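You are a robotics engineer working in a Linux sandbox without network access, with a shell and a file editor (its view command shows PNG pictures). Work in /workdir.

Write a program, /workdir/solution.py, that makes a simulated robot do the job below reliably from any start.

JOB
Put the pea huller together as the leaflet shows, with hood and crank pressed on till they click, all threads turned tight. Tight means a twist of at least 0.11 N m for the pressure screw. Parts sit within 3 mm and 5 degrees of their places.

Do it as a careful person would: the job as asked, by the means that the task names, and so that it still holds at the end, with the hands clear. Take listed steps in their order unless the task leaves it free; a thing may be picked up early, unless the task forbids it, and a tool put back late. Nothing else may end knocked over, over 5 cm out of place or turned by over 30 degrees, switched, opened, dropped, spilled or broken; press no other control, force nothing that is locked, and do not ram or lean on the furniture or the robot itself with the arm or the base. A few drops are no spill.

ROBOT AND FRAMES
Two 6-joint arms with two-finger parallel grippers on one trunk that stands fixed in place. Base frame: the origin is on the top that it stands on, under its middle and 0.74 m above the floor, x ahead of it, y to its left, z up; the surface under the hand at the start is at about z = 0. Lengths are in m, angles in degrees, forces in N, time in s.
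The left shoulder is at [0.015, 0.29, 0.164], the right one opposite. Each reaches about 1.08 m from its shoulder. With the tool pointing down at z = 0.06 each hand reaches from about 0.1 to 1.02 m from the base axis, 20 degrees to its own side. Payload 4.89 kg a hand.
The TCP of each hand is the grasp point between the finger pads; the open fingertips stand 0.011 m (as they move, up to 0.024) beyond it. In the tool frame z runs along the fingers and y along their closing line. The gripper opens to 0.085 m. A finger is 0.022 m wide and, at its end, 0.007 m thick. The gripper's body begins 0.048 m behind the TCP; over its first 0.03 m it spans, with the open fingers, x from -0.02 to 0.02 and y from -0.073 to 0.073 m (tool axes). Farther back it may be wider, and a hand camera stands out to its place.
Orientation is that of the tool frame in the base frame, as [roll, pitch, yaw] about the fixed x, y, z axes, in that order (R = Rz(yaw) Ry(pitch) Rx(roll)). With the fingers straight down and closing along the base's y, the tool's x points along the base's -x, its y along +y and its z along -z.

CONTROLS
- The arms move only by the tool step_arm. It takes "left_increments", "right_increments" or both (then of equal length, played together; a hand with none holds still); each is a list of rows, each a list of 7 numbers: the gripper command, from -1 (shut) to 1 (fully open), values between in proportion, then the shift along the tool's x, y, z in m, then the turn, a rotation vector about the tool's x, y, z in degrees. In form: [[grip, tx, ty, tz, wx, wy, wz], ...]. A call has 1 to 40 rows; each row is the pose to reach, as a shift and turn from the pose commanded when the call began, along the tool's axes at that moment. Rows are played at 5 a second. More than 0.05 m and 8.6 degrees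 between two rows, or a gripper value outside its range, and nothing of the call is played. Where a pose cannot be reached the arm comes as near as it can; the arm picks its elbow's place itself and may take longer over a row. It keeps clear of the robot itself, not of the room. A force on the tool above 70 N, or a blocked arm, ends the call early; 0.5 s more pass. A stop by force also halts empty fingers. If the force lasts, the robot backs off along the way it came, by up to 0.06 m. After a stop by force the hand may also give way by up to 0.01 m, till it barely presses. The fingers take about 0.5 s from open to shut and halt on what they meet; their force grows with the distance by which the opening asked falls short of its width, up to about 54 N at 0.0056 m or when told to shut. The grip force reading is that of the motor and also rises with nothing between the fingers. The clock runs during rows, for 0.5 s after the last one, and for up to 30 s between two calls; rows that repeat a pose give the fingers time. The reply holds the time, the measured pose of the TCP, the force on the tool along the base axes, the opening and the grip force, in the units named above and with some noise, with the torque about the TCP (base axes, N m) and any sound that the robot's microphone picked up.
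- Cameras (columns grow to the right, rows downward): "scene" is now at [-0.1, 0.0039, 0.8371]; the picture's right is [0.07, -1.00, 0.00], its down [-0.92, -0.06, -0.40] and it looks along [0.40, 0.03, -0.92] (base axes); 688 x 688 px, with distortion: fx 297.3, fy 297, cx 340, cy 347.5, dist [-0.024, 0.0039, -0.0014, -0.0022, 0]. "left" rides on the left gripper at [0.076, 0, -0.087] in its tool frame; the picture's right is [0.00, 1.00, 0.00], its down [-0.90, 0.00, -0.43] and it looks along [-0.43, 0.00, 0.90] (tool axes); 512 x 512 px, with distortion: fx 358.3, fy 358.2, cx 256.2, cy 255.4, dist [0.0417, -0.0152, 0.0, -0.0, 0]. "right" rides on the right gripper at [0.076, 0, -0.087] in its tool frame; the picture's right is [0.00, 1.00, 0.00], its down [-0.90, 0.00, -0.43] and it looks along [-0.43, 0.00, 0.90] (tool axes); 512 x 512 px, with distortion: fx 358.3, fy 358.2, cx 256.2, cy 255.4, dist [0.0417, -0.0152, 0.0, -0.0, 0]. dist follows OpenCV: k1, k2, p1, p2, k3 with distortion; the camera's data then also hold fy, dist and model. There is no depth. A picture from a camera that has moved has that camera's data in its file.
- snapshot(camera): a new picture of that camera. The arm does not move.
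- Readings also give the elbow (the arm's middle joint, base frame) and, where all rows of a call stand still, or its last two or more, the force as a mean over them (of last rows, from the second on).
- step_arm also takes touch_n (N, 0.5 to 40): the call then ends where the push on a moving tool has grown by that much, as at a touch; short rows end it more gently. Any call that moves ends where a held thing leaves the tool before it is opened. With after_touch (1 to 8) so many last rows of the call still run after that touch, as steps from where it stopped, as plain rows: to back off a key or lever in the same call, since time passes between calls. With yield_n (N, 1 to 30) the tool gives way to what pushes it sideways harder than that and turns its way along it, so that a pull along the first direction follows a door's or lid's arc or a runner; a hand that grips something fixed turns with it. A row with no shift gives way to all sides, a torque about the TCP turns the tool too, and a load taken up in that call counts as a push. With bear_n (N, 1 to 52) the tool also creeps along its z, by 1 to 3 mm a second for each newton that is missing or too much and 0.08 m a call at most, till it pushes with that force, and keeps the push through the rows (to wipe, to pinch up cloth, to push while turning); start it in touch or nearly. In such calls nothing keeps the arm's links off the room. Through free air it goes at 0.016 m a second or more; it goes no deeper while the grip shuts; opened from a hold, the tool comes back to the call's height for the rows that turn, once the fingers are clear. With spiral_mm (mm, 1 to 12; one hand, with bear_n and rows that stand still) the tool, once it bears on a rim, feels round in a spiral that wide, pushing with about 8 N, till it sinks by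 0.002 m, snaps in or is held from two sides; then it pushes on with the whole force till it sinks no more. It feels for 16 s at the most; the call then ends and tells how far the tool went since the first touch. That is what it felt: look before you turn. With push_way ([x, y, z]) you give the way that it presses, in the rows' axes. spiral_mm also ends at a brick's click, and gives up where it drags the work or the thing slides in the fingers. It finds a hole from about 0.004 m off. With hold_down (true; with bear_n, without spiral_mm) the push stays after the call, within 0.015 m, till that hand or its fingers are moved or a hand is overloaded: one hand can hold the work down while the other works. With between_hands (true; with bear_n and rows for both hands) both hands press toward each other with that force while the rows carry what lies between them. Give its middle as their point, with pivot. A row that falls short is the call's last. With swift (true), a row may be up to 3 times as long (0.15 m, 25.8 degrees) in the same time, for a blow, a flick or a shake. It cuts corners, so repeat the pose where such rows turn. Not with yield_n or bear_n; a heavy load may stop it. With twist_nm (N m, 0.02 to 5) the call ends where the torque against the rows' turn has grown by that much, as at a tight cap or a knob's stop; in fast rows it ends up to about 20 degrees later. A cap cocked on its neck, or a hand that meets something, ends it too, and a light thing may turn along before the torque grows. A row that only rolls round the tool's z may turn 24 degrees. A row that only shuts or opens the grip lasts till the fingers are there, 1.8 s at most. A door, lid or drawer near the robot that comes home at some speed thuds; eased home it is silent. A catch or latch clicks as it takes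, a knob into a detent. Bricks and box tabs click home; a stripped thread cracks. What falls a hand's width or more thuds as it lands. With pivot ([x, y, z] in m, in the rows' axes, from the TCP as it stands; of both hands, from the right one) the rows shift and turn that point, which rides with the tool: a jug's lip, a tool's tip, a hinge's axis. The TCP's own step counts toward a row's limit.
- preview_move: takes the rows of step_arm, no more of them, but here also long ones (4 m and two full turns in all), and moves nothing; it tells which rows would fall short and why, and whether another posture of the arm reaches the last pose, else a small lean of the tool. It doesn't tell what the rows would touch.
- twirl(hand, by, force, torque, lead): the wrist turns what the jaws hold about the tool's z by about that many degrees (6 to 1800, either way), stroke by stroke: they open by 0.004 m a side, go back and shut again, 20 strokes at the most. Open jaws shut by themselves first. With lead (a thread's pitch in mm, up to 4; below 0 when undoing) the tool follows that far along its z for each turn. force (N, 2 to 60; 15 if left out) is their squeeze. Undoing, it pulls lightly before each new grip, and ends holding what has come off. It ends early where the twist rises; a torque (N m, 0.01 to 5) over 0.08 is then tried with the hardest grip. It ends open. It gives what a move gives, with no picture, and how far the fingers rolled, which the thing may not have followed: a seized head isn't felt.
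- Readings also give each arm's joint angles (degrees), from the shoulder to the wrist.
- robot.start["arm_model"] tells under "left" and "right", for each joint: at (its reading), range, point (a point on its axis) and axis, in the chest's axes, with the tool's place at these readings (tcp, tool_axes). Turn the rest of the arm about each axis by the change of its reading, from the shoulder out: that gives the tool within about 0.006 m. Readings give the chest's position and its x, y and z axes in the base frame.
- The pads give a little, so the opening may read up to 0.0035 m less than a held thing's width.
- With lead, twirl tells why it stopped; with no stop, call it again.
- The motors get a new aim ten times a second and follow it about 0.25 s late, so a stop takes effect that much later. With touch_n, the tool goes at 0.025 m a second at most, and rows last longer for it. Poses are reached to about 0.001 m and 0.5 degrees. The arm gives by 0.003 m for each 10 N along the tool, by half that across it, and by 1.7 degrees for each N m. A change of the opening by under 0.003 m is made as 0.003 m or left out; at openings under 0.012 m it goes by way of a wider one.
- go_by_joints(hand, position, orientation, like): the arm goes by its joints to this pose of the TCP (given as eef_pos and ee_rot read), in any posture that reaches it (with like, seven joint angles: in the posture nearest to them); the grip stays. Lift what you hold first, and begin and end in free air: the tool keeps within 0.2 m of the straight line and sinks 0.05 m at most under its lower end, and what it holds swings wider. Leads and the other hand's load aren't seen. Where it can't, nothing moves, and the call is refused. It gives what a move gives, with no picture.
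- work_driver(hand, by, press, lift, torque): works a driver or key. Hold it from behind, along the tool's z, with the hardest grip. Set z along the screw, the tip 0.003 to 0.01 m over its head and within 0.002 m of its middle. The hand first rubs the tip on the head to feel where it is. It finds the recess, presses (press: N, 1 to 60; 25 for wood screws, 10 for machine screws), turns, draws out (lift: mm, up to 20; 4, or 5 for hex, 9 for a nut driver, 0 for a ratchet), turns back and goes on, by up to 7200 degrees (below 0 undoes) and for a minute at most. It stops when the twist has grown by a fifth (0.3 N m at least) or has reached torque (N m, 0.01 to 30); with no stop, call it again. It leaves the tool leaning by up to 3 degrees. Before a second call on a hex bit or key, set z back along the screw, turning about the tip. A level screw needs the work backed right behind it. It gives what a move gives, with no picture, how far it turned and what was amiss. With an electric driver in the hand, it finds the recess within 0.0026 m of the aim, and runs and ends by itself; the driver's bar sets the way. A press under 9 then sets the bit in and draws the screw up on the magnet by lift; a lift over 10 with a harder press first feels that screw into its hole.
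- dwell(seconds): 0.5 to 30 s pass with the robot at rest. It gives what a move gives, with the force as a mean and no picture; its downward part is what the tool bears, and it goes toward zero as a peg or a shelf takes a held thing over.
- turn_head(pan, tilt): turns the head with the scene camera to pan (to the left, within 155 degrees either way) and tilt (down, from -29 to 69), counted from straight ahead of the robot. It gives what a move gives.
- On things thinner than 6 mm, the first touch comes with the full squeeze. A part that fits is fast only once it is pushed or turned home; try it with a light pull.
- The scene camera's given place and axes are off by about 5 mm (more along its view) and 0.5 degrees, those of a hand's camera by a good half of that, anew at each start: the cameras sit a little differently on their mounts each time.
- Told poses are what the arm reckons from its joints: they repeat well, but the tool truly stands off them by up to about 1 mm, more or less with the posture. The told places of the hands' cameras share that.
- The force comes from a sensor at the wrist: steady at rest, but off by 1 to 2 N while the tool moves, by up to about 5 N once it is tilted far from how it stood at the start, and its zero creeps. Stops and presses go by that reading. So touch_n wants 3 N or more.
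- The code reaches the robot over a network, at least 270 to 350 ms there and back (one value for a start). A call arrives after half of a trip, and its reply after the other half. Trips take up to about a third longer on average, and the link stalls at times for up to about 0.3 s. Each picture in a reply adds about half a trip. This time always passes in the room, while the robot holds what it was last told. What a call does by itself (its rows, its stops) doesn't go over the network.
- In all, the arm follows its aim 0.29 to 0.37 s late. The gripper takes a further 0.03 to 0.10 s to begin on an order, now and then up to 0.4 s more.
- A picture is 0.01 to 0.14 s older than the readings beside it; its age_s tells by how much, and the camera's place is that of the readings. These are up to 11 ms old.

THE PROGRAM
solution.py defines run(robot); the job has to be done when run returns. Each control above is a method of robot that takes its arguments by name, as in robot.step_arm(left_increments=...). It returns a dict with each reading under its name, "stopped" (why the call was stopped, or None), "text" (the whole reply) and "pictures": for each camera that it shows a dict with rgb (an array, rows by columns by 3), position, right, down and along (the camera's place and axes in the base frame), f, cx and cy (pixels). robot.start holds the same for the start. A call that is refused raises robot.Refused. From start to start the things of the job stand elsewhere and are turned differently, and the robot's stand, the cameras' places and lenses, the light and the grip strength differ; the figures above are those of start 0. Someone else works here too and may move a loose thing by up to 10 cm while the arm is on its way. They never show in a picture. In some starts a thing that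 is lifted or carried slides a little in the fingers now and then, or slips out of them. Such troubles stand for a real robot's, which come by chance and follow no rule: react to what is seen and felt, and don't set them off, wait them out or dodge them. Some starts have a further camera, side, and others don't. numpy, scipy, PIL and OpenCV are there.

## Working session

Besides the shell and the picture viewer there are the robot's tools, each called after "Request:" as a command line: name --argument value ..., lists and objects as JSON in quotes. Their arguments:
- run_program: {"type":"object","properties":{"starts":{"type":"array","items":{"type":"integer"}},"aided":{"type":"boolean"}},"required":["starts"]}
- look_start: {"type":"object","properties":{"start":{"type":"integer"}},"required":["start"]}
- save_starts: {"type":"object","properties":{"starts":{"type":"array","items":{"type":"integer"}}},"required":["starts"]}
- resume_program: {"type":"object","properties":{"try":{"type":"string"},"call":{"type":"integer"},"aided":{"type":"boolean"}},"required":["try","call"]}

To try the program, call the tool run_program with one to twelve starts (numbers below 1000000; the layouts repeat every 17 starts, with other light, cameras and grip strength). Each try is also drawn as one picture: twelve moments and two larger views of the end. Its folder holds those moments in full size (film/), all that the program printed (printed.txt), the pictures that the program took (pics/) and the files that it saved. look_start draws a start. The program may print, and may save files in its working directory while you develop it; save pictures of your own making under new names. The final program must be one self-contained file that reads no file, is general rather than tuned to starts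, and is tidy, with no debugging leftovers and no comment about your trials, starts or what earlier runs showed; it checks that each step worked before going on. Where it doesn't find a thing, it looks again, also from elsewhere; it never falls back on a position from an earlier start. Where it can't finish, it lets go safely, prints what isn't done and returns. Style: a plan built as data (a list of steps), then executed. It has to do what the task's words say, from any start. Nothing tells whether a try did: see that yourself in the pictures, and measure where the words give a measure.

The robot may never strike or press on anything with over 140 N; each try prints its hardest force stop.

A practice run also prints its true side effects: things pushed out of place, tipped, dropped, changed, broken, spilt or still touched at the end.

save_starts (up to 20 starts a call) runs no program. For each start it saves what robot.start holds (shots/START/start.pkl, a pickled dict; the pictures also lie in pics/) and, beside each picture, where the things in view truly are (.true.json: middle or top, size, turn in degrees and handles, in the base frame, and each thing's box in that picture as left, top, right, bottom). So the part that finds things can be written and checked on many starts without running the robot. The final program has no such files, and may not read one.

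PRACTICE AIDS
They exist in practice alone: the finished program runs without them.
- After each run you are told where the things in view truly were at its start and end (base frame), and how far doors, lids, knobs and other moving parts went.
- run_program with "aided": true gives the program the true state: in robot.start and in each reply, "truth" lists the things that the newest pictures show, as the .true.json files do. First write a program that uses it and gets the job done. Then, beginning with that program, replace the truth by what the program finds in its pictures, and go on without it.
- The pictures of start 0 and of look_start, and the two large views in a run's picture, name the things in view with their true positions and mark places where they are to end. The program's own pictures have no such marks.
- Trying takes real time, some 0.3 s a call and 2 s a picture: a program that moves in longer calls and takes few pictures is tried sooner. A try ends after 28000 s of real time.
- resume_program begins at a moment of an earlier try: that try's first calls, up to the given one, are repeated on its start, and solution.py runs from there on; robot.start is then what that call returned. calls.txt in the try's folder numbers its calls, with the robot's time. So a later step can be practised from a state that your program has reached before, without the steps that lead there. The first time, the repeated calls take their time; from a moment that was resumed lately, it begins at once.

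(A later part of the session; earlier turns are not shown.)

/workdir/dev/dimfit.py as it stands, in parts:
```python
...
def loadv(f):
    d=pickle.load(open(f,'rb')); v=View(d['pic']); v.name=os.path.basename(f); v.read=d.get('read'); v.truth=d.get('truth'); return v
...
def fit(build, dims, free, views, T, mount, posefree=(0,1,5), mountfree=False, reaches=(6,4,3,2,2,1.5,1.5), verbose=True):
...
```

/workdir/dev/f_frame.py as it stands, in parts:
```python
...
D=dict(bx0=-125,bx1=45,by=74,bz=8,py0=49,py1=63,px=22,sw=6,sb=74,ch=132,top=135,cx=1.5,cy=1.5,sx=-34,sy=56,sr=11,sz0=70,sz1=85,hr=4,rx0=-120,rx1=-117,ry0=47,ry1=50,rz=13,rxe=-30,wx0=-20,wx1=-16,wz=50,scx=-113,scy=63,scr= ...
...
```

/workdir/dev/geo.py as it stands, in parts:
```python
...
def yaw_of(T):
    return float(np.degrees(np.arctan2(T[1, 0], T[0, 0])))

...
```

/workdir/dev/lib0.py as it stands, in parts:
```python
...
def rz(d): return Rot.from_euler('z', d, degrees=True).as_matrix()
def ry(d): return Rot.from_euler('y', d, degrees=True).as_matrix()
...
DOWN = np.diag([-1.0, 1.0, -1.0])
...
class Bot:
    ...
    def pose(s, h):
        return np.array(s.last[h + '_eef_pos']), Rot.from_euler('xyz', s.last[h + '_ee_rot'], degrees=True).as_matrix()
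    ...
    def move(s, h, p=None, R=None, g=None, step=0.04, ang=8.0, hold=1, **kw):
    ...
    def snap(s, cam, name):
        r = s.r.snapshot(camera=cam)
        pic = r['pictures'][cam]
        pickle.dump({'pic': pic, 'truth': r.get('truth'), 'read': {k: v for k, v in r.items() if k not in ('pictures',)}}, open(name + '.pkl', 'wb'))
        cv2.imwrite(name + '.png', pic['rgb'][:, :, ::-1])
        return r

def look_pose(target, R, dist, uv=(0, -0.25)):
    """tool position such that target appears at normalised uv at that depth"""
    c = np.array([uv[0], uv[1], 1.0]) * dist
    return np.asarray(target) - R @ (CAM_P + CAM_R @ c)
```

View /workdir/tmp/a.jpg

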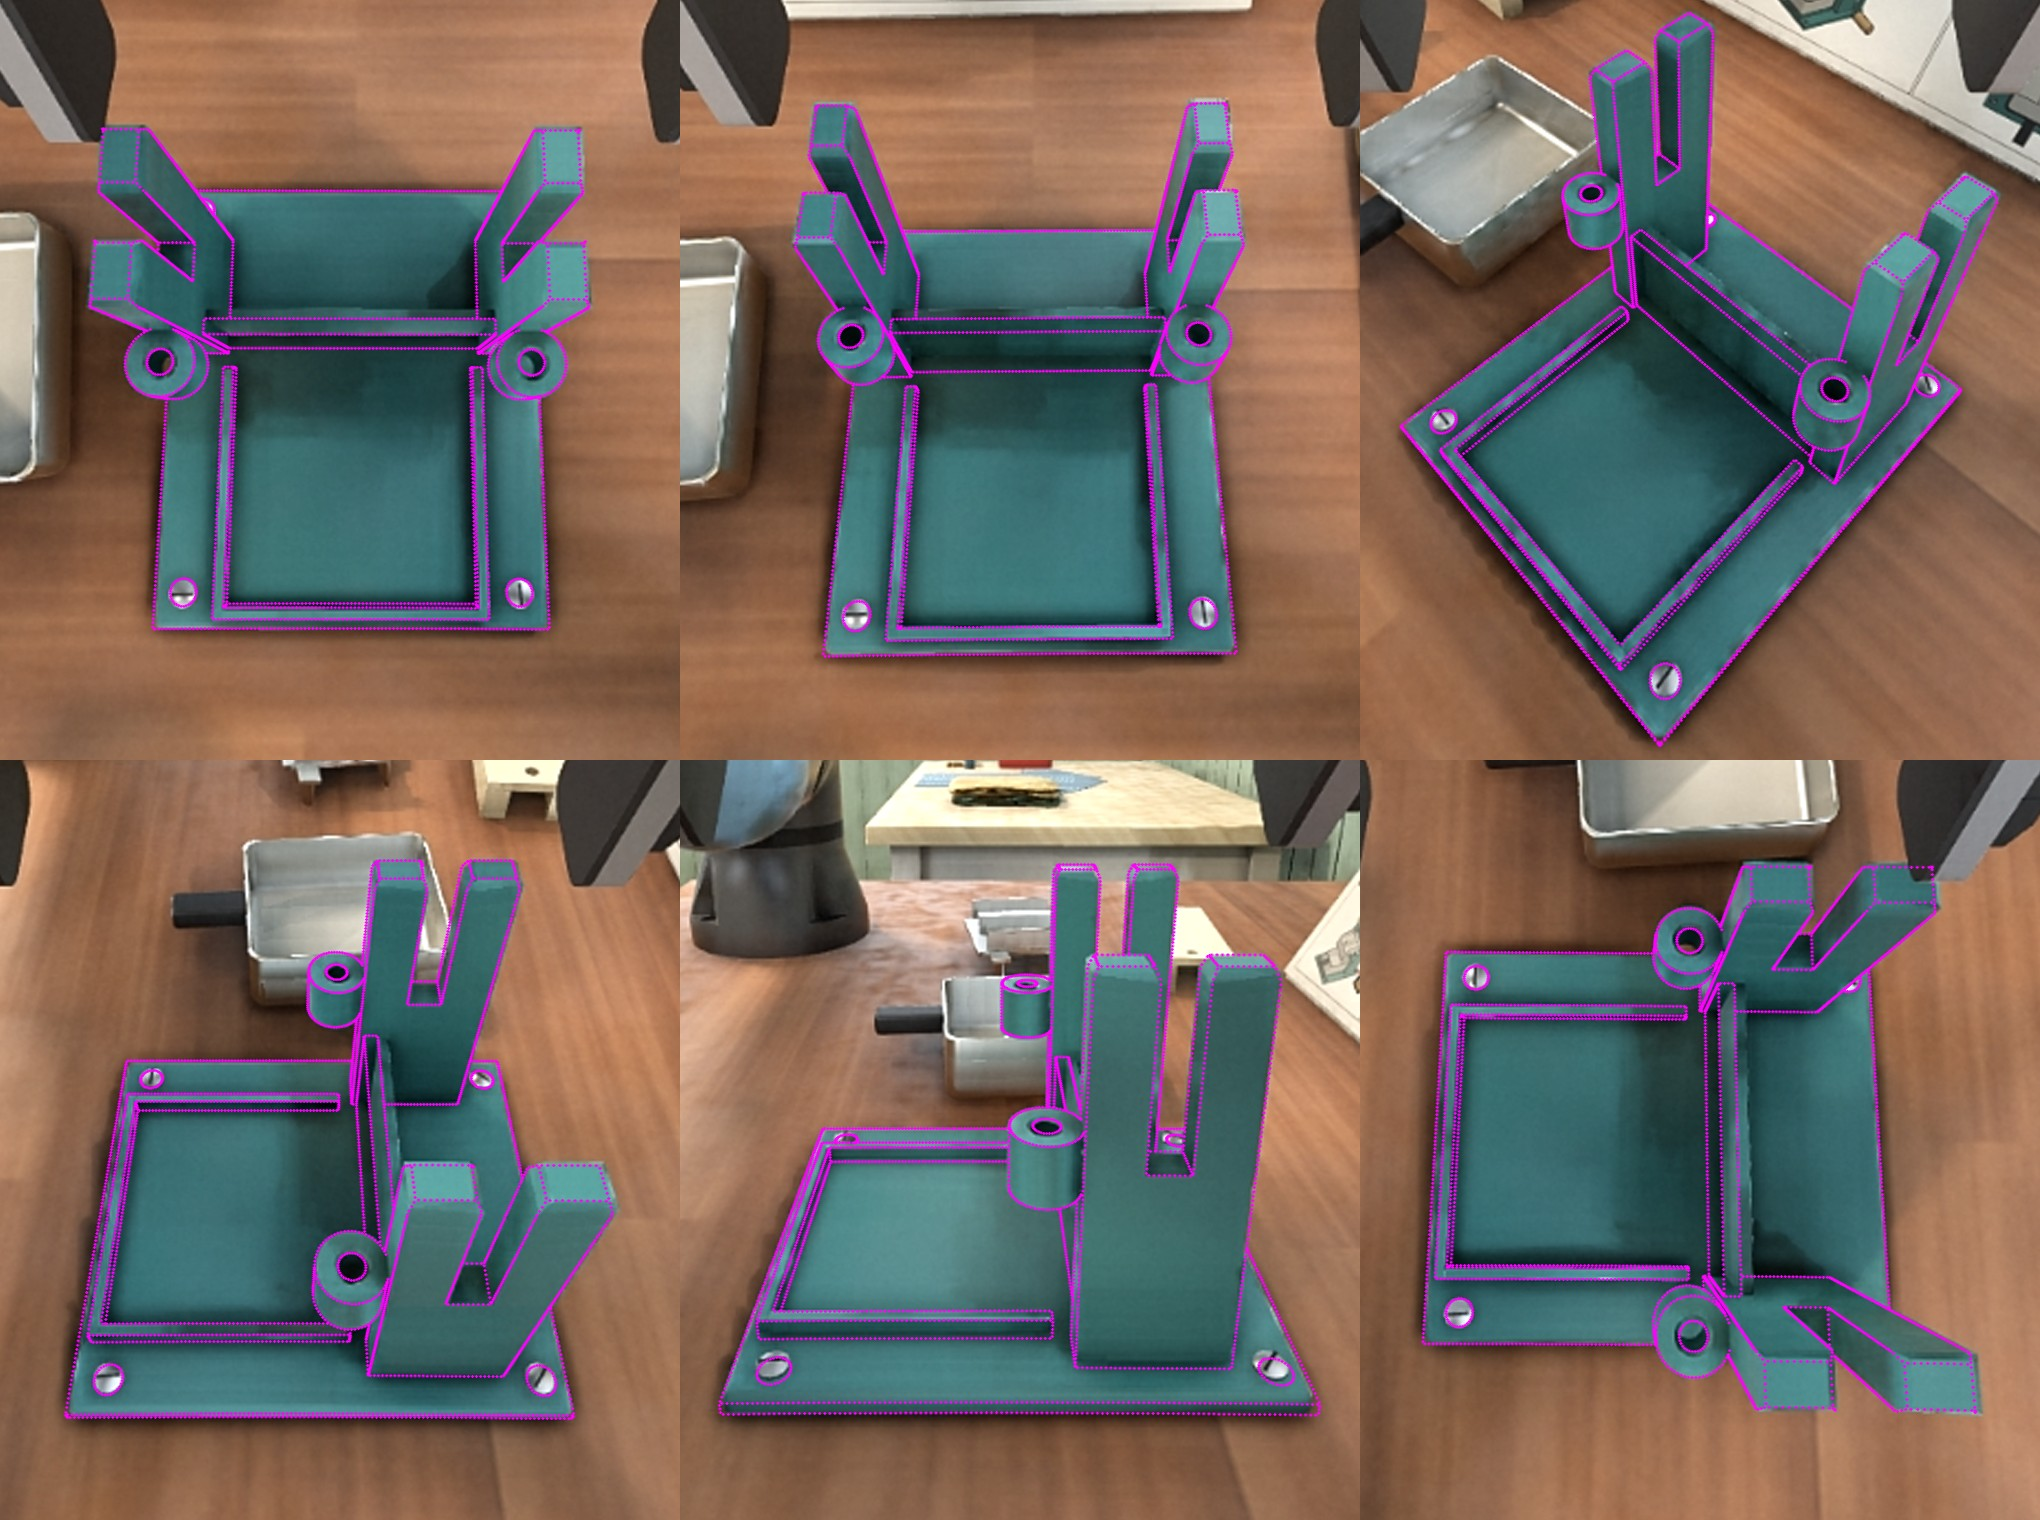

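```bash
cd /workdir; python3 dev/mont.py shots/{1,6,12}/pics/000_side.png shots/12/pics/000_scene.png -o tmp/a.jpg -c 2 --noflip -s 0.9
```

```text
(no output)
```

View /workdir/tmp/a.jpg

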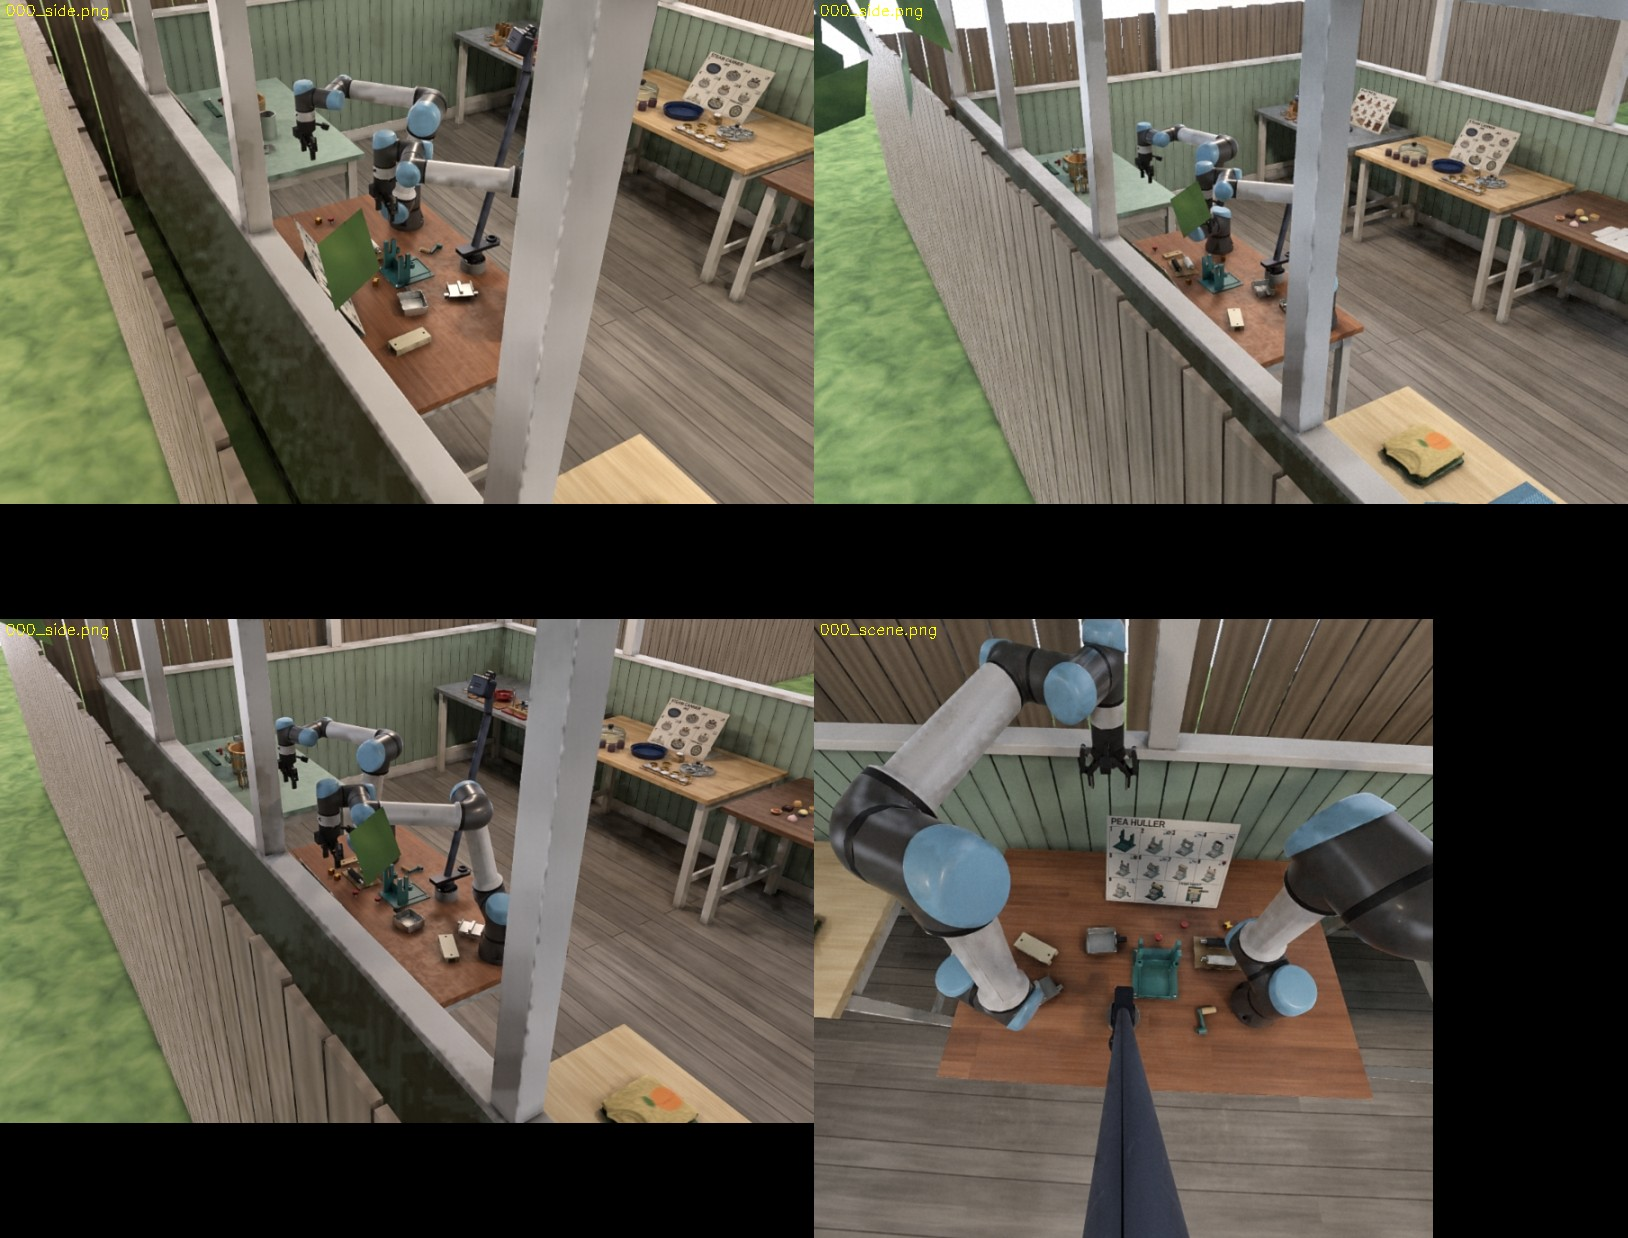

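```bash
cd /workdir; cat > dev/e3.py <<'EOF'
def orbit(b, h, name, c, views):
    for k, (yaw, pitch, dist, u, v) in enumerate(views):
        R = rz(yaw) @ ry(pitch) @ DOWN
        p = look_pose(c, R, dist, (u, v))
        b.move(h, p, R, hold=3)
        b.snap(h, f'{name}{k:02d}')

def prev(b, h, p, R):
    p0, R0 = b.pose(h)
    row = [1.0, *(R0.T @ (np.array(p) - p0)), *Rot.from_matrix(R0.T @ R).as_rotvec(degrees=True)]
    r = b.r.preview_move(**{h + '_increments': [[float(v) for v in row]]})
    print('PREV', h, p, {k: v for k, v in r.items() if k != 'pictures'})

def run(robot):
    b = Bot(robot)
    b.move('left', [0.35, 0.25, 0.30], DOWN)
    prev(b, 'left', [0.3, 0.2, 0.05], DOWN)
    prev(b, 'left', [0.037, 0.272, 0.03], DOWN)
    prev(b, 'left', [0.22, 0.33, 0.03], DOWN)
    prev(b, 'left', [0.03, 0.0, 0.03], DOWN)
    prev(b, 'left', [0.35, 0.25, 0.30], rz(170) @ DOWN)
    prev(b, 'right', [0.037, 0.272, 0.03], DOWN)
    b.move('right', [0.35, -0.6, 0.3], DOWN)
    F = [0.255, 0, 0.06]
    VV = [(0, 0, 0.45, 0, -0.3), (0, 0, 0.35, 0.4, -0.4), (0, 0, 0.35, -0.4, -0.4), (0, 5, 0.24, 0, -0.3), (0, -10, 0.22, 0, -0.3), (-90, 0, 0.24, 0, -0.3), (-90, -30, 0.25, 0, -0.3), (-90, 0, 0.4, 0, -0.3), (0, 0, 0.3, 0, -0.3), (90, 0, 0.25, 0, -0.3), (90, 0, 0.4, 0, -0.3), (0, 0, 0.3, 0, 0.1)]
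    orbit(b, 'left', 'lf', F, VV)
    b.move('left', [0.3, 0.2, 0.3], DOWN)
    b.move('left', [0.35, 0.6, 0.3], rz(30) @ DOWN)
    b.move('left', [0.15, 0.85, 0.35], rz(80) @ DOWN)
    b.move('right', [0.35, -0.2, 0.3], DOWN)
    orbit(b, 'right', 'rf', F, VV)
    for k, g in enumerate((0.5, 0, -0.3, -0.5, -0.75, -1, 1)):
        b.move('right', g=g, hold=4); b.snap('right', f'grip{k}')
    b.move('right', [0.26, 0.2, 0.3], DOWN)
    T = {t['name']: np.array(t['centre']) for t in robot.start['truth']}
    orbit(b, 'right', 'ch', T['feed chute'], [(90, 10, 0.2, 0, -0.3), (90, -35, 0.2, 0, -0.3), (90, -50, 0.2, 0, -0.3), (135, -40, 0.2, 0, -0.3), (170, -35, 0.2, 0, -0.3), (90, 0, 0.25, 0, -0.3), (45, -40, 0.2, 0, -0.3), (0, -30, 0.2, 0, -0.3)])
    b.move('right', [0.26, 0.2, 0.3], DOWN)
    b.move('right', [0.35, -0.6, 0.3], DOWN)
    b.move('right', [0.15, -0.85, 0.35], rz(-80) @ DOWN)
    b.snap('scene', 'scene')
EOF
cat dev/lib0.py dev/e3.py > solution.py
```

```text
(no output)
```

Request:
run_program --starts '[0]' --aided true

```text
start 0: the program ran to its end; ended at 159 s after 95 calls; force stops 0; side effects: none; picture: runs/004_start0/film.png
truly, at the start (base frame, m): pea pan middle [0.246, 0.16, 0.018], turned -86.0 degrees; white drive roller middle [0.299, -0.25, 0.023], turned 70.0 degrees; black rubber roller middle [0.364, -0.243, 0.023], turned 11.0 degrees; bearing block middle [0.213, -0.363, 0.015], turned 111.0 degrees; bearing block middle [0.428, -0.282, 0.015], turned -21.0 degrees; feed chute middle [0.262, 0.349, 0.019], turned 98.0 degrees; huller hood middle [0.392, 0.342, 0.013], turned 86.0 degrees; pressure screw middle [0.441, -0.356, 0.014], turned 170.0 degrees; huller crank middle [0.159, -0.176, 0.01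], turned 15.0 degrees; huller leaflet middle [0.56, 0.096, 0.133], turned -89.0 degrees; roller rest middle [0.332, -0.24, 0.007], turned -94.0 degrees; screw holder middle [0.315, -0.365, 0.009], turned 0.0 degrees
truly, at the end (base frame, m): pea pan middle [0.246, 0.16, 0.018], turned -86.0 degrees; white drive roller middle [0.299, -0.25, 0.023], turned 70.0 degrees; black rubber roller middle [0.364, -0.243, 0.023], turned 11.0 degrees; bearing block middle [0.213, -0.363, 0.015], turned 111.0 degrees; bearing block middle [0.428, -0.282, 0.015], turned -21.0 degrees; feed chute middle [0.262, 0.349, 0.019], turned 98.0 degrees; huller hood middle [0.392, 0.342, 0.013], turned 86.0 degrees; pressure screw middle [0.081, -0.276, 0.014], turned -21.0 degrees; pressure screw middle [0.441, -0.356, 0.014], turned 170.0 degrees; huller crank middle [0.159, -0.176, 0.01], turned 15.0 degrees
7 0.0004 0.2306] [-180.0, 0.1, 179.9] err [ 0.   0.  -0.1] 0.1 F [-0.4, 0.2, 0.1] M [-0.03, -0.05, 0.01] w 0.0848 0.0 q [56.8, -8.2, 0.0, 114.8, 106.7, 90.1, 56.9] stop None []
right at [0.2588 0.2001 0.3   ] [-179.9, 0.1, 179.9] err [-1.2  0.1  0. ] 0.17 F [-0.1, -0.2, 0.0] M [0.02, -0.04, -0.01] w 0.0848 0.1 q [60.4, 20.1, 0.0, 73.0, 93.0, 90.1, 60.5] stop None []
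right at [0.2594 0.2433 0.265 ] [-178.8, -1.8, -161.6] err [  -2.6 -169.4  136.1] 71.89 F [0.0, 0.5, 0.1] M [-0.07, -0.02, 0.02] w 0.0848 0.0 q [62.0, 27.7, 0.0, 66.6, 92.2, 89.7, 43.6] stop None []
right at [0.2631 0.3159 0.1418] [-179.8, 35.0, -90.0] err [ 1.1 -0.5  0. ] 0.2 F [-2.6, 1.4, -2.0] M [0.0, -0.3, -0.28] w 0.0848 0.0 q [59.0, 31.1, 0.0, 96.5, 158.7, 73.0, -26.2] stop None []
right at [0.2613 0.2861 0.1294] [-179.9, 49.8, -89.8] err [-0.7  0.4  0.3] 0.24 F [-3.2, 2.5, -3.2] M [0.1, -0.28, -0.44] w 0.0848 0.1 q [55.0, 32.3, 0.0, 109.3, 185.6, 63.9, -24.5] stop None []
right at [0.2926 0.3186 0.1388] [-179.9, 40.1, -45.1] err [0.  0.2 0.3] 0.21 F [-0.2, 1.6, -2.8] M [-0.02, 0.16, 0.04] w 0.0848 0.1 q [50.6, 37.4, 0.0, 81.0, 123.3, 50.2, -82.5] stop None []
right at [0.294  0.3428 0.142 ] [-179.7, 35.0, -9.9] err [-0.1 -0.5  0.2] 0.26 F [1.5, 0.5, -2.4] M [-0.05, 0.35, 0.06] w 0.0848 0.1 q [54.0, 51.3, 0.0, 47.6, 82.1, 58.8, -120.7] stop None []
right at [0.2775 0.3646 0.1661] [173.2, 17.2, -52.3] err [ 15.5 -20.  -23.8] 42.75 F [1.0, 0.4, -1.9] M [-0.03, 0.21, 0.04] w 0.0848 0.0 q [59.5, 45.0, 0.0, 55.1, 100.1, 71.6, -69.2] stop None []
right at [0.2596 0.3458 0.1552] [-179.7, 24.7, -82.9] err [28.2 27.4 16.7] 53.99 F [-1.1, 1.3, -1.1] M [-0.11, -0.14, -0.1] w 0.0848 0.0 q [61.4, 34.5, 0.0, 81.9, 137.0, 76.1, -33.1] stop None []
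right at [0.2597 0.3459 0.1552] [-179.7, 24.7, -82.9] err [19.5 -3.1 11.1] 97.07 F [-1.2, 1.1, -1.2] M [-0.08, -0.14, -0.1] w 0.0848 0.0 q [61.3, 34.5, 0.0, 81.9, 137.0, 76.1, -33.2] stop None []
right at [0.2602 0.2005 0.3003] [-180.0, -0.3, 179.9] err [0.2 0.5 0.3] 0.32 F [0.3, -0.3, -0.6] M [0.05, 0.05, 0.01] w 0.0848 0.1 q [60.2, 20.3, 0.0, 72.7, 92.8, 89.8, 60.3] stop None []
right at [ 0.3503 -0.6004  0.3013] [180.0, 0.0, 180.0] err [ 0.3 -0.4  1.3] 0.0 F [0.1, -0.3, -0.1] M [0.03, 0.01, 0.0] w 0.0848 0.1 q [-54.9, -24.7, 0.0, 115.7, 91.1, 90.0, -54.9] stop None []
right at [ 0.1504 -0.8498  0.3492] [179.6, -0.1, 99.9] err [ 0.4  0.2 -0.8] 0.42 F [0.5, -0.3, 0.2] M [0.04, 0.09, 0.0] w 0.0848 0.1 q [-96.1, -9.9, 0.0, 98.6, 88.5, 89.7, -16.0] stop None []
```

```bash
cd /workdir; grep PREV runs/004_start0/printed.txt | cut -c1-900; grep -v PREV runs/004_start0/printed.txt | sed -e 's/F \[.*w /w /' | cut -c1-170 | head -42; python3 dev/mont.py runs/004_start0/ch0[1-5].png runs/004_start0/grip[135].png -o tmp/a.jpg -c 4 -g 1.2
```

```text
PREV left [0.3, 0.2, 0.05] {'stopped': None, 'text': 'every row is in reach', 'every row is in reach': '', 'truth': [{'name': 'pea pan', 'centre': [0.246, 0.16, 0.018], 'size': [0.092, 0.138, 0.036], 'yaw': -86.0, 'tilt': 0, 'foot_top_z': [0.0, 0.036]}, {'name': 'white drive roller', 'centre': [0.299, -0.25, 0.023], 'size': [0.03, 0.03, 0.156], 'yaw': 70.0, 'tilt': 90, 'foot_top_z': [0.008, 0.038]}, {'name': 'black rubber roller', 'centre': [0.364, -0.243, 0.023], 'size': [0.03, 0.03, 0.132], 'yaw': 11.0, 'tilt': 90, 'foot_top_z': [0.008, 0.038]}, {'name': 'bearing block', 'centre': [0.213, -0.363, 0.015], 'size': [0.021, 0.022, 0.03], 'yaw': 111.0, 'tilt': 0, 'foot_top_z': [0.0, 0.03]}, {'name': 'bearing block', 'centre': [0.428, -0.282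, 0.015], 'size': [0.021, 0.022, 0.03], 'yaw': -21.0, 'tilt': 0, 'foot_top_z': [0.0, 0.03]}, {'name': 'feed chute', 'centre': [0.262, 0.349, 0.019], 'siz
PREV left [0.037, 0.272, 0.03] {'stopped': None, 'text': "left hand would fall short: row 1 (row 1: the arm would meet the robot's body; short by 0.181 m and 0.0 degrees; no clear posture reaches the last pose from here)", 'left hand would fall short': "row 1 (row 1: the arm would meet the robot's body; short by 0.181 m and 0.0 degrees; no clear posture reaches the last pose from here)", 'truth': [{'name': 'pea pan', 'centre': [0.246, 0.16, 0.018], 'size': [0.092, 0.138, 0.036], 'yaw': -86.0, 'tilt': 0, 'foot_top_z': [0.0, 0.036]}, {'name': 'white drive roller', 'centre': [0.299, -0.25, 0.023], 'size': [0.03, 0.03, 0.156], 'yaw': 70.0, 'tilt': 90, 'foot_top_z': [0.008, 0.038]}, {'name': 'black rubber roller', 'centre': [0.364, -0.243, 0.023], 'size': [0.03, 0.03, 0.132], 'yaw': 11.0, 'tilt': 90, 'foot_top_z': [0.008, 0.038]}, {'name': 'bearing block', 'centre': [0.213, -0.363, 0.015], 's
PREV left [0.22, 0.33, 0.03] {'stopped': None, 'text': "left hand would fall short: row 1 (row 1: the arm would meet the robot's body; short by 0.077 m and 0.0 degrees; no clear posture reaches the last pose from here; it does with the tool turned by [0.0, 30.0, 0.0] degrees about the base axes)", 'left hand would fall short': "row 1 (row 1: the arm would meet the robot's body; short by 0.077 m and 0.0 degrees; no clear posture reaches the last pose from here; it does with the tool turned by [0.0, 30.0, 0.0] degrees about the base axes)", 'truth': [{'name': 'pea pan', 'centre': [0.246, 0.16, 0.018], 'size': [0.092, 0.138, 0.036], 'yaw': -86.0, 'tilt': 0, 'foot_top_z': [0.0, 0.036]}, {'name': 'white drive roller', 'centre': [0.299, -0.25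, 0.023], 'size': [0.03, 0.03, 0.156], 'yaw': 70.0, 'tilt': 90, 'foot_top_z': [0.008, 0.038]}, {'name': 'black rubber roller', 'centre': [0.364, -0.243, 0
PREV left [0.03, 0.0, 0.03] {'stopped': None, 'text': "left hand would fall short: row 1 (row 1: the arm would meet the robot's body; short by 0.061 m and 0.0 degrees; no clear posture reaches the last pose from here)", 'left hand would fall short': "row 1 (row 1: the arm would meet the robot's body; short by 0.061 m and 0.0 degrees; no clear posture reaches the last pose from here)", 'truth': [{'name': 'pea pan', 'centre': [0.246, 0.16, 0.018], 'size': [0.092, 0.138, 0.036], 'yaw': -86.0, 'tilt': 0, 'foot_top_z': [0.0, 0.036]}, {'name': 'white drive roller', 'centre': [0.299, -0.25, 0.023], 'size': [0.03, 0.03, 0.156], 'yaw': 70.0, 'tilt': 90, 'foot_top_z': [0.008, 0.038]}, {'name': 'black rubber roller', 'centre': [0.364, -0.243, 0.023], 'size': [0.03, 0.03, 0.132], 'yaw': 11.0, 'tilt': 90, 'foot_top_z': [0.008, 0.038]}, {'name': 'bearing block', 'centre': [0.213, -0.363, 0.015], 'size
PREV left [0.35, 0.25, 0.3] {'stopped': None, 'text': 'every row is in reach', 'every row is in reach': '', 'truth': [{'name': 'pea pan', 'centre': [0.246, 0.16, 0.018], 'size': [0.092, 0.138, 0.036], 'yaw': -86.0, 'tilt': 0, 'foot_top_z': [0.0, 0.036]}, {'name': 'white drive roller', 'centre': [0.299, -0.25, 0.023], 'size': [0.03, 0.03, 0.156], 'yaw': 70.0, 'tilt': 90, 'foot_top_z': [0.008, 0.038]}, {'name': 'black rubber roller', 'centre': [0.364, -0.243, 0.023], 'size': [0.03, 0.03, 0.132], 'yaw': 11.0, 'tilt': 90, 'foot_top_z': [0.008, 0.038]}, {'name': 'bearing block', 'centre': [0.213, -0.363, 0.015], 'size': [0.021, 0.022, 0.03], 'yaw': 111.0, 'tilt': 0, 'foot_top_z': [0.0, 0.03]}, {'name': 'bearing block', 'centre': [0.428, -0.282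, 0.015], 'size': [0.021, 0.022, 0.03], 'yaw': -21.0, 'tilt': 0, 'foot_top_z': [0.0, 0.03]}, {'name': 'feed chute', 'centre': [0.262, 0.349, 0.019], 'si
PREV right [0.037, 0.272, 0.03] {'stopped': None, 'text': 'right hand would fall short: row 1 (row 1: the arm would meet the other arm; short by 0.161 m and 0.0 degrees; no clear posture reaches the last pose from here)', 'right hand would fall short': 'row 1 (row 1: the arm would meet the other arm; short by 0.161 m and 0.0 degrees; no clear posture reaches the last pose from here)', 'truth': [{'name': 'pea pan', 'centre': [0.246, 0.16, 0.018], 'size': [0.092, 0.138, 0.036], 'yaw': -86.0, 'tilt': 0, 'foot_top_z': [0.0, 0.036]}, {'name': 'white drive roller', 'centre': [0.299, -0.25, 0.023], 'size': [0.03, 0.03, 0.156], 'yaw': 70.0, 'tilt': 90, 'foot_top_z': [0.008, 0.038]}, {'name': 'black rubber roller', 'centre': [0.364, -0.243, 0.023], 'size': [0.03, 0.03, 0.132], 'yaw': 11.0, 'tilt': 90, 'foot_top_z': [0.008, 0.038]}, {'name': 'bearing block', 'centre': [0.213, -0.363, 0.015], 'size
left at [0.3499 0.2495 0.2996] [-179.9, 0.1, -180.0] err [-0.1 -0.5 -0.4] 0.14 w 0.0851 0.3 q [6.9, -25.7, 0.0, 116.5, 90.9, 89.9, 6.9] stop None []
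right at [ 0.3496 -0.5996  0.2997] [180.0, -0.1, 180.0] err [-0.4  0.4 -0.3] 0.1 w 0.0851 0.1 q [-54.9, -24.8, 0.0, 116.0, 91.1, 90.1, -54.9] stop None []
left at [0.2578 0.0006 0.4372] [-179.9, 0.0, -180.0] err [-0.5  0.6  0.1] 0.1 w 0.0851 0.0 q [47.9, -5.1, 0.0, 81.5, 76.5, 90.0, 47.9] stop None []
left at [ 0.3065 -0.1399  0.3493] [-179.9, 0.0, -180.0] err [0.5 0.1 0.2] 0.1 w 0.0851 0.0 q [53.6, 14.3, 0.0, 73.5, 87.8, 90.0, 53.6] stop None []
left at [0.3054 0.14   0.3495] [179.8, 0.0, -180.0] err [-0.6  0.   0.4] 0.2 w 0.0851 0.0 q [27.8, -19.7, 0.0, 105.7, 85.9, 90.1, 27.8] stop None []
left at [0.3063 0.0003 0.2173] [180.0, -4.9, -180.0] err [0.2 0.3 0.6] 0.1 w 0.0851 0.0 q [41.9, 1.0, 0.0, 107.5, 104.9, 86.7, 41.8] stop None []
left at [ 0.2706 -0.0007  0.2048] [-179.8, 9.9, 180.0] err [ 0.1 -0.7 -0. ] 0.22 w 0.0851 0.0 q [50.8, -3.6, 0.0, 117.1, 119.9, 97.6, 50.4] stop None []
left at [ 0.2553 -0.0371  0.2201] [-180.0, -0.1, 89.9] err [ 0.3  0.1 -0.4] 0.14 w 0.0851 0.0 q [51.2, 1.1, 0.0, 107.8, 108.8, 90.0, -38.8] stop None []
left at [0.2545 0.0547 0.2265] [180.0, 30.1, 90.3] err [-0.5  0.1  0.7] 0.32 w 0.0851 0.1 q [26.1, -25.5, 0.0, 135.9, 124.9, 63.3, -60.1] stop None []
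left at [ 0.2547 -0.0117  0.3848] [180.0, -0.1, 89.7] err [-0.3 -0.3 -0.8] 0.32 w 0.0851 0.1 q [49.3, -4.8, 0.0, 89.0, 84.1, 90.1, -41.0] stop None []
left at [0.2829 0.     0.2827] [179.8, 0.2, -180.0] err [0.4 0.  0.3] 0.28 w 0.0851 0.1 q [45.8, -4.1, 0.0, 103.4, 99.3, 90.3, 45.8] stop None []
left at [0.2548 0.0352 0.2313] [179.8, 0.0, -89.7] err [-0.2 -0.4  0.4] 0.36 w 0.0851 0.0 q [44.9, -8.9, 0.0, 115.3, 106.3, 89.9, 135.3] stop None []
left at [0.2544 0.0121 0.385 ] [179.9, -0.1, -90.2] err [-0.6  0.7 -0.6] 0.25 w 0.0851 0.1 q [47.2, -7.9, 0.0, 91.8, 83.9, 89.9, 137.0] stop None []
left at [ 0.1748 -0.0002  0.2306] [-179.7, 0.0, -179.8] err [ 0.5 -0.2  0. ] 0.36 w 0.0851 0.0 q [56.7, -8.4, 0.0, 115.1, 106.8, 89.8, 56.9] stop None []
left at [0.3003 0.1997 0.3008] [-180.0, 0.0, 179.7] err [ 0.3 -0.3  0.8] 0.3 w 0.0851 0.0 q [18.3, -27.2, 0.0, 117.1, 89.8, 90.0, 18.0] stop None []
left at [0.3493 0.5997 0.3024] [179.7, 0.2, -149.8] err [-0.7 -0.3  2.4] 0.41 w 0.0851 0.1 q [-54.9, -25.0, 0.0, 115.8, 91.1, 90.2, -24.7] stop None []
left at [0.1497 0.8501 0.3486] [-179.7, -0.2, -100.2] err [-0.3  0.1 -1.4] 0.41 w 0.0851 0.0 q [-96.1, -9.9, 0.0, 98.6, 88.5, 89.8, -16.3] stop None []
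right at [ 0.3503 -0.1999  0.3014] [180.0, 0.0, 180.0] err [0.3 0.1 1.4] 0.0 w 0.0851 0.0 q [15.6, -21.1, 0.0, 113.6, 92.5, 90.0, 15.6] stop None []
right at [ 0.2578 -0.0003  0.4367] [179.8, 0.1, -180.0] err [-0.5 -0.3 -0.4] 0.22 w 0.0851 0.1 q [47.9, -5.1, 0.0, 81.6, 76.7, 89.9, 47.9] stop None []
right at [ 0.3063 -0.1404  0.3491] [179.9, 0.1, -180.0] err [ 0.3 -0.4 -0. ] 0.14 w 0.0851 0.2 q [27.5, -19.8, 0.0, 105.9, 86.2, 89.9, 27.5] stop None []
right at [0.3058 0.1404 0.3482] [-179.8, 0.1, 180.0] err [-0.2  0.4 -0.9] 0.22 w 0.0851 0.0 q [53.7, 14.4, 0.0, 73.4, 87.7, 90.2, 53.8] stop None []
right at [ 0.3063 -0.0003  0.2174] [-180.0, -5.1, 180.0] err [ 0.2 -0.3  0.7] 0.1 w 0.0851 0.0 q [41.9, 1.1, 0.0, 107.3, 104.6, 86.6, 41.8] stop None []
right at [0.2699 0.0003 0.2046] [-179.9, 9.9, 180.0] err [-0.6  0.3 -0.2] 0.14 w 0.0851 0.1 q [51.0, -3.5, 0.0, 117.0, 119.6, 97.7, 50.5] stop None []
right at [ 0.2552 -0.0375  0.2205] [-179.9, 0.0, 90.0] err [ 0.2 -0.3 -0. ] 0.1 w 0.0851 0.1 q [44.7, -8.7, 0.0, 116.8, 108.0, 89.9, 134.7] stop None []
right at [0.2546 0.0543 0.2251] [179.6, 29.8, 89.7] err [-0.4 -0.3 -0.7] 0.41 w 0.0851 0.1 q [59.6, 19.0, 0.0, 83.7, 76.6, 104.8, 153.2] stop None []
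right at [ 0.2559 -0.0105  0.3867] [-179.7, 0.2, 90.0] err [0.9 0.9 1.1] 0.36 w 0.0851 0.1 q [47.2, -7.4, 0.0, 91.0, 83.3, 89.9, 137.2] stop None []
right at [0.283  0.0003 0.282 ] [179.9, 0.0, -180.0] err [ 0.5  0.3 -0.4] 0.1 w 0.0851 0.0 q [45.7, -4.1, 0.0, 103.5, 99.4, 90.0, 45.6] stop None []
right at [0.255  0.0353 0.2309] [179.9, 0.0, -89.7] err [ 0.  -0.3  0. ] 0.32 w 0.0851 0.1 q [51.1, 0.3, 0.0, 106.8, 107.1, 89.9, -39.2] stop None []
right at [0.2542 0.0108 0.3852] [179.9, 0.0, -90.2] err [-0.8 -0.6 -0.4] 0.22 w 0.0851 0.0 q [49.2, -5.0, 0.0, 89.1, 84.1, 89.9, -40.5] stop None []
right at [0.1757 0.0004 0.2308] [-180.0, 0.1, 179.8] err [1.4 0.4 0.2] 0.22 w 0.0851 0.3 q [56.8, -8.2, 0.0, 114.8, 106.6, 90.1, 57.0] stop None []
right at [0.1757 0.0004 0.2307] [-180.0, 0.1, 179.8] err [ 0.   0.  -0.1] 0.0 w 0.0641 0.1 q [56.8, -8.2, 0.0, 114.8, 106.6, 90.1, 56.9] stop None []
right at [0.1757 0.0004 0.2307] [-180.0, 0.1, 179.8] err [0. 0. 0.] 0.0 w 0.042 0.1 q [56.8, -8.2, 0.0, 114.8, 106.7, 90.1, 56.9] stop None []
right at [0.1757 0.0004 0.2307] [-180.0, 0.1, 179.8] err [0. 0. 0.] 0.0 w 0.03 0.0 q [56.8, -8.2, 0.0, 114.8, 106.7, 90.1, 56.9] stop None []
right at [0.1757 0.0004 0.2307] [-180.0, 0.1, 179.8] err [0. 0. 0.] 0.0 w 0.0213 0.0 q [56.8, -8.2, 0.0, 114.8, 106.7, 90.1, 56.9] stop None []
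right at [0.1757 0.0004 0.2306] [-180.0, 0.1, 179.8] err [ 0.   0.  -0.1] 0.0 w 0.0101 0.0 q [56.8, -8.2, 0.0, 114.8, 106.7, 90.1, 56.9] stop None []
right at [0.1757 0.0004 0.2307] [-180.0, 0.1, 179.8] err [0.  0.  0.1] 0.0 w 0.0 41.0 q [56.8, -8.2, 0.0, 114.8, 106.7, 90.1, 56.9] stop None []
right at [0.1757 0.0004 0.2306] [-180.0, 0.1, 179.9] err [ 0.   0.  -0.1] 0.1 w 0.0848 0.0 q [56.8, -8.2, 0.0, 114.8, 106.7, 90.1, 56.9] stop None []
right at [0.2588 0.2001 0.3   ] [-179.9, 0.1, 179.9] err [-1.2  0.1  0. ] 0.17 w 0.0848 0.1 q [60.4, 20.1, 0.0, 73.0, 93.0, 90.1, 60.5] stop None []
right at [0.2594 0.2433 0.265 ] [-178.8, -1.8, -161.6] err [  -2.6 -169.4  136.1] 71.89 w 0.0848 0.0 q [62.0, 27.7, 0.0, 66.6, 92.2, 89.7, 43.6] stop None []
right at [0.2631 0.3159 0.1418] [-179.8, 35.0, -90.0] err [ 1.1 -0.5  0. ] 0.2 w 0.0848 0.0 q [59.0, 31.1, 0.0, 96.5, 158.7, 73.0, -26.2] stop None []
right at [0.2613 0.2861 0.1294] [-179.9, 49.8, -89.8] err [-0.7  0.4  0.3] 0.24 w 0.0848 0.1 q [55.0, 32.3, 0.0, 109.3, 185.6, 63.9, -24.5] stop None []
right at [0.2926 0.3186 0.1388] [-179.9, 40.1, -45.1] err [0.  0.2 0.3] 0.21 w 0.0848 0.1 q [50.6, 37.4, 0.0, 81.0, 123.3, 50.2, -82.5] stop None []
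```

View /workdir/tmp/a.jpg

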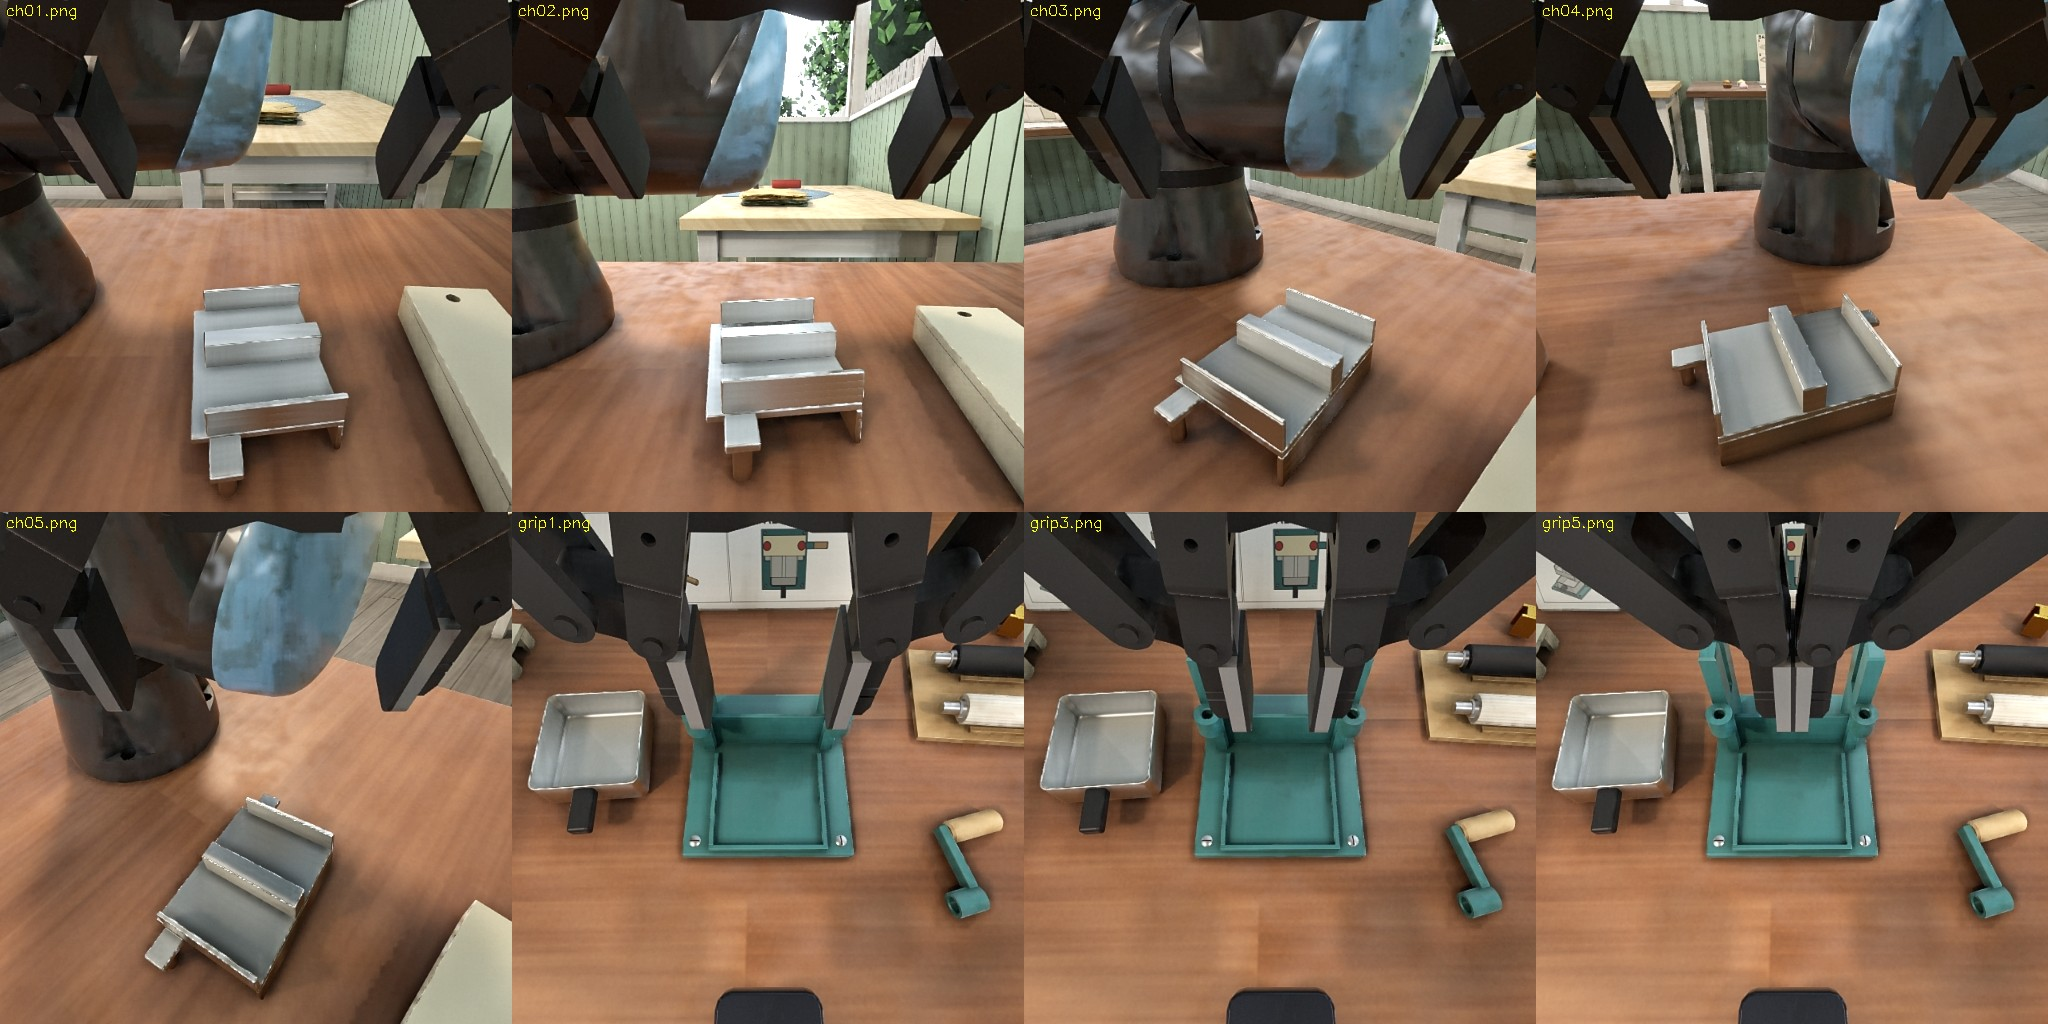

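```bash
cd /workdir/dev; cat > f_frame2.py <<'EOF'
from f_frame import *
import json
for h,files in (('right',[f'../runs/003_start0/frame{k:02d}.pkl' for k in range(6)]+[f'../runs/004_start0/rf{k:02d}.pkl' for k in range(12)]),('left',[f'../runs/004_start0/lf{k:02d}.pkl' for k in range(12)])):
    V=[loadv(f) for f in files]
    T=pose((0.291,-0.0005,0)); mount=np.eye(4)
    D.update(px=23,sw=6.3,by=75,bx0=-127,bx1=45,wz=57,wx0=-21,wx1=-17,py0=50.5,sy=57,sz0=66,scx=-114.5,scy=64,scx2=36,rx0=-123,rx1=-119,ry0=47.5,ry1=51.5)
    d,T,mount=fit(build,D,[],V,T,mount,mountfree=True,reaches=(6,4,3),verbose=False)
    d,T,mount=fit(build,D,[k for k in D if k not in('cx','cy','ch')],V,T,mount,mountfree=True,reaches=(4,3,3,2,2,2,1.5,1.5,1.5,1.5))
    pickle.dump((d,T,mount),open(f'frame_{h}.fit','wb'))
    for v in V:
        _,T1,_=fit(build,d,[],[v],T,mount,posefree=(0,1,2,5),reaches=(2,1.5),verbose=False)
        print(v.name,np.round((T1[:3,3]-T[:3,3])*1000,2),round(yaw_of(T1)-yaw_of(T),2))
    v=V[-1]; Tt=pose(v.read[h+'_eef_pos'],*v.read[h+'_ee_rot'][::-1]); print(inv(Tt)@v.told)
EOF
time python3 f_frame2.py
```

```text
Traceback (most recent call last):
  File "/workdir/dev/f_frame2.py", line 8, in <module>
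    d,T,mount=fit(build,D,[k for k in D if k not in('cx','cy','ch')],V,T,mount,mountfree=True,reaches=(4,3,3,2,2,2,1.5,1.5,1.5,1.5))
              ~~~^^^^^^^^^^^^^^^^^^^^^^^^^^^^^^^^^^^^^^^^^^^^^^^^^^^^^^^^^^^^^^^^^^^^^^^^^^^^^^^^^^^^^^^^^^^^^^^^^^^^^^^^^^^^^^^^^^^
  File "/workdir/dev/dimfit.py", line 12, in fit
    d=dict(dims); d[k]+=1e-3; alt.append(build(d,sh.keep).P)
                                         ~~~~~^^^^^^^^^^^
  File "/workdir/dev/f_frame.py", line 11, in build
    return Shape(S,M,keep=keep)
  File "/workdir/dev/geo.py", line 98, in __init__
    self.P, self.n1, self.n2, self.sharp = P[keep], n1[keep], n2[keep], sharp[keep]
                                           ~^^^^^^
IndexError: boolean index did not match indexed array along axis 0; size of axis is 5500 but size of corresponding boolean axis is 5496

real	0m4.847s
user	0m7.625s
sys	0m0.168s
```

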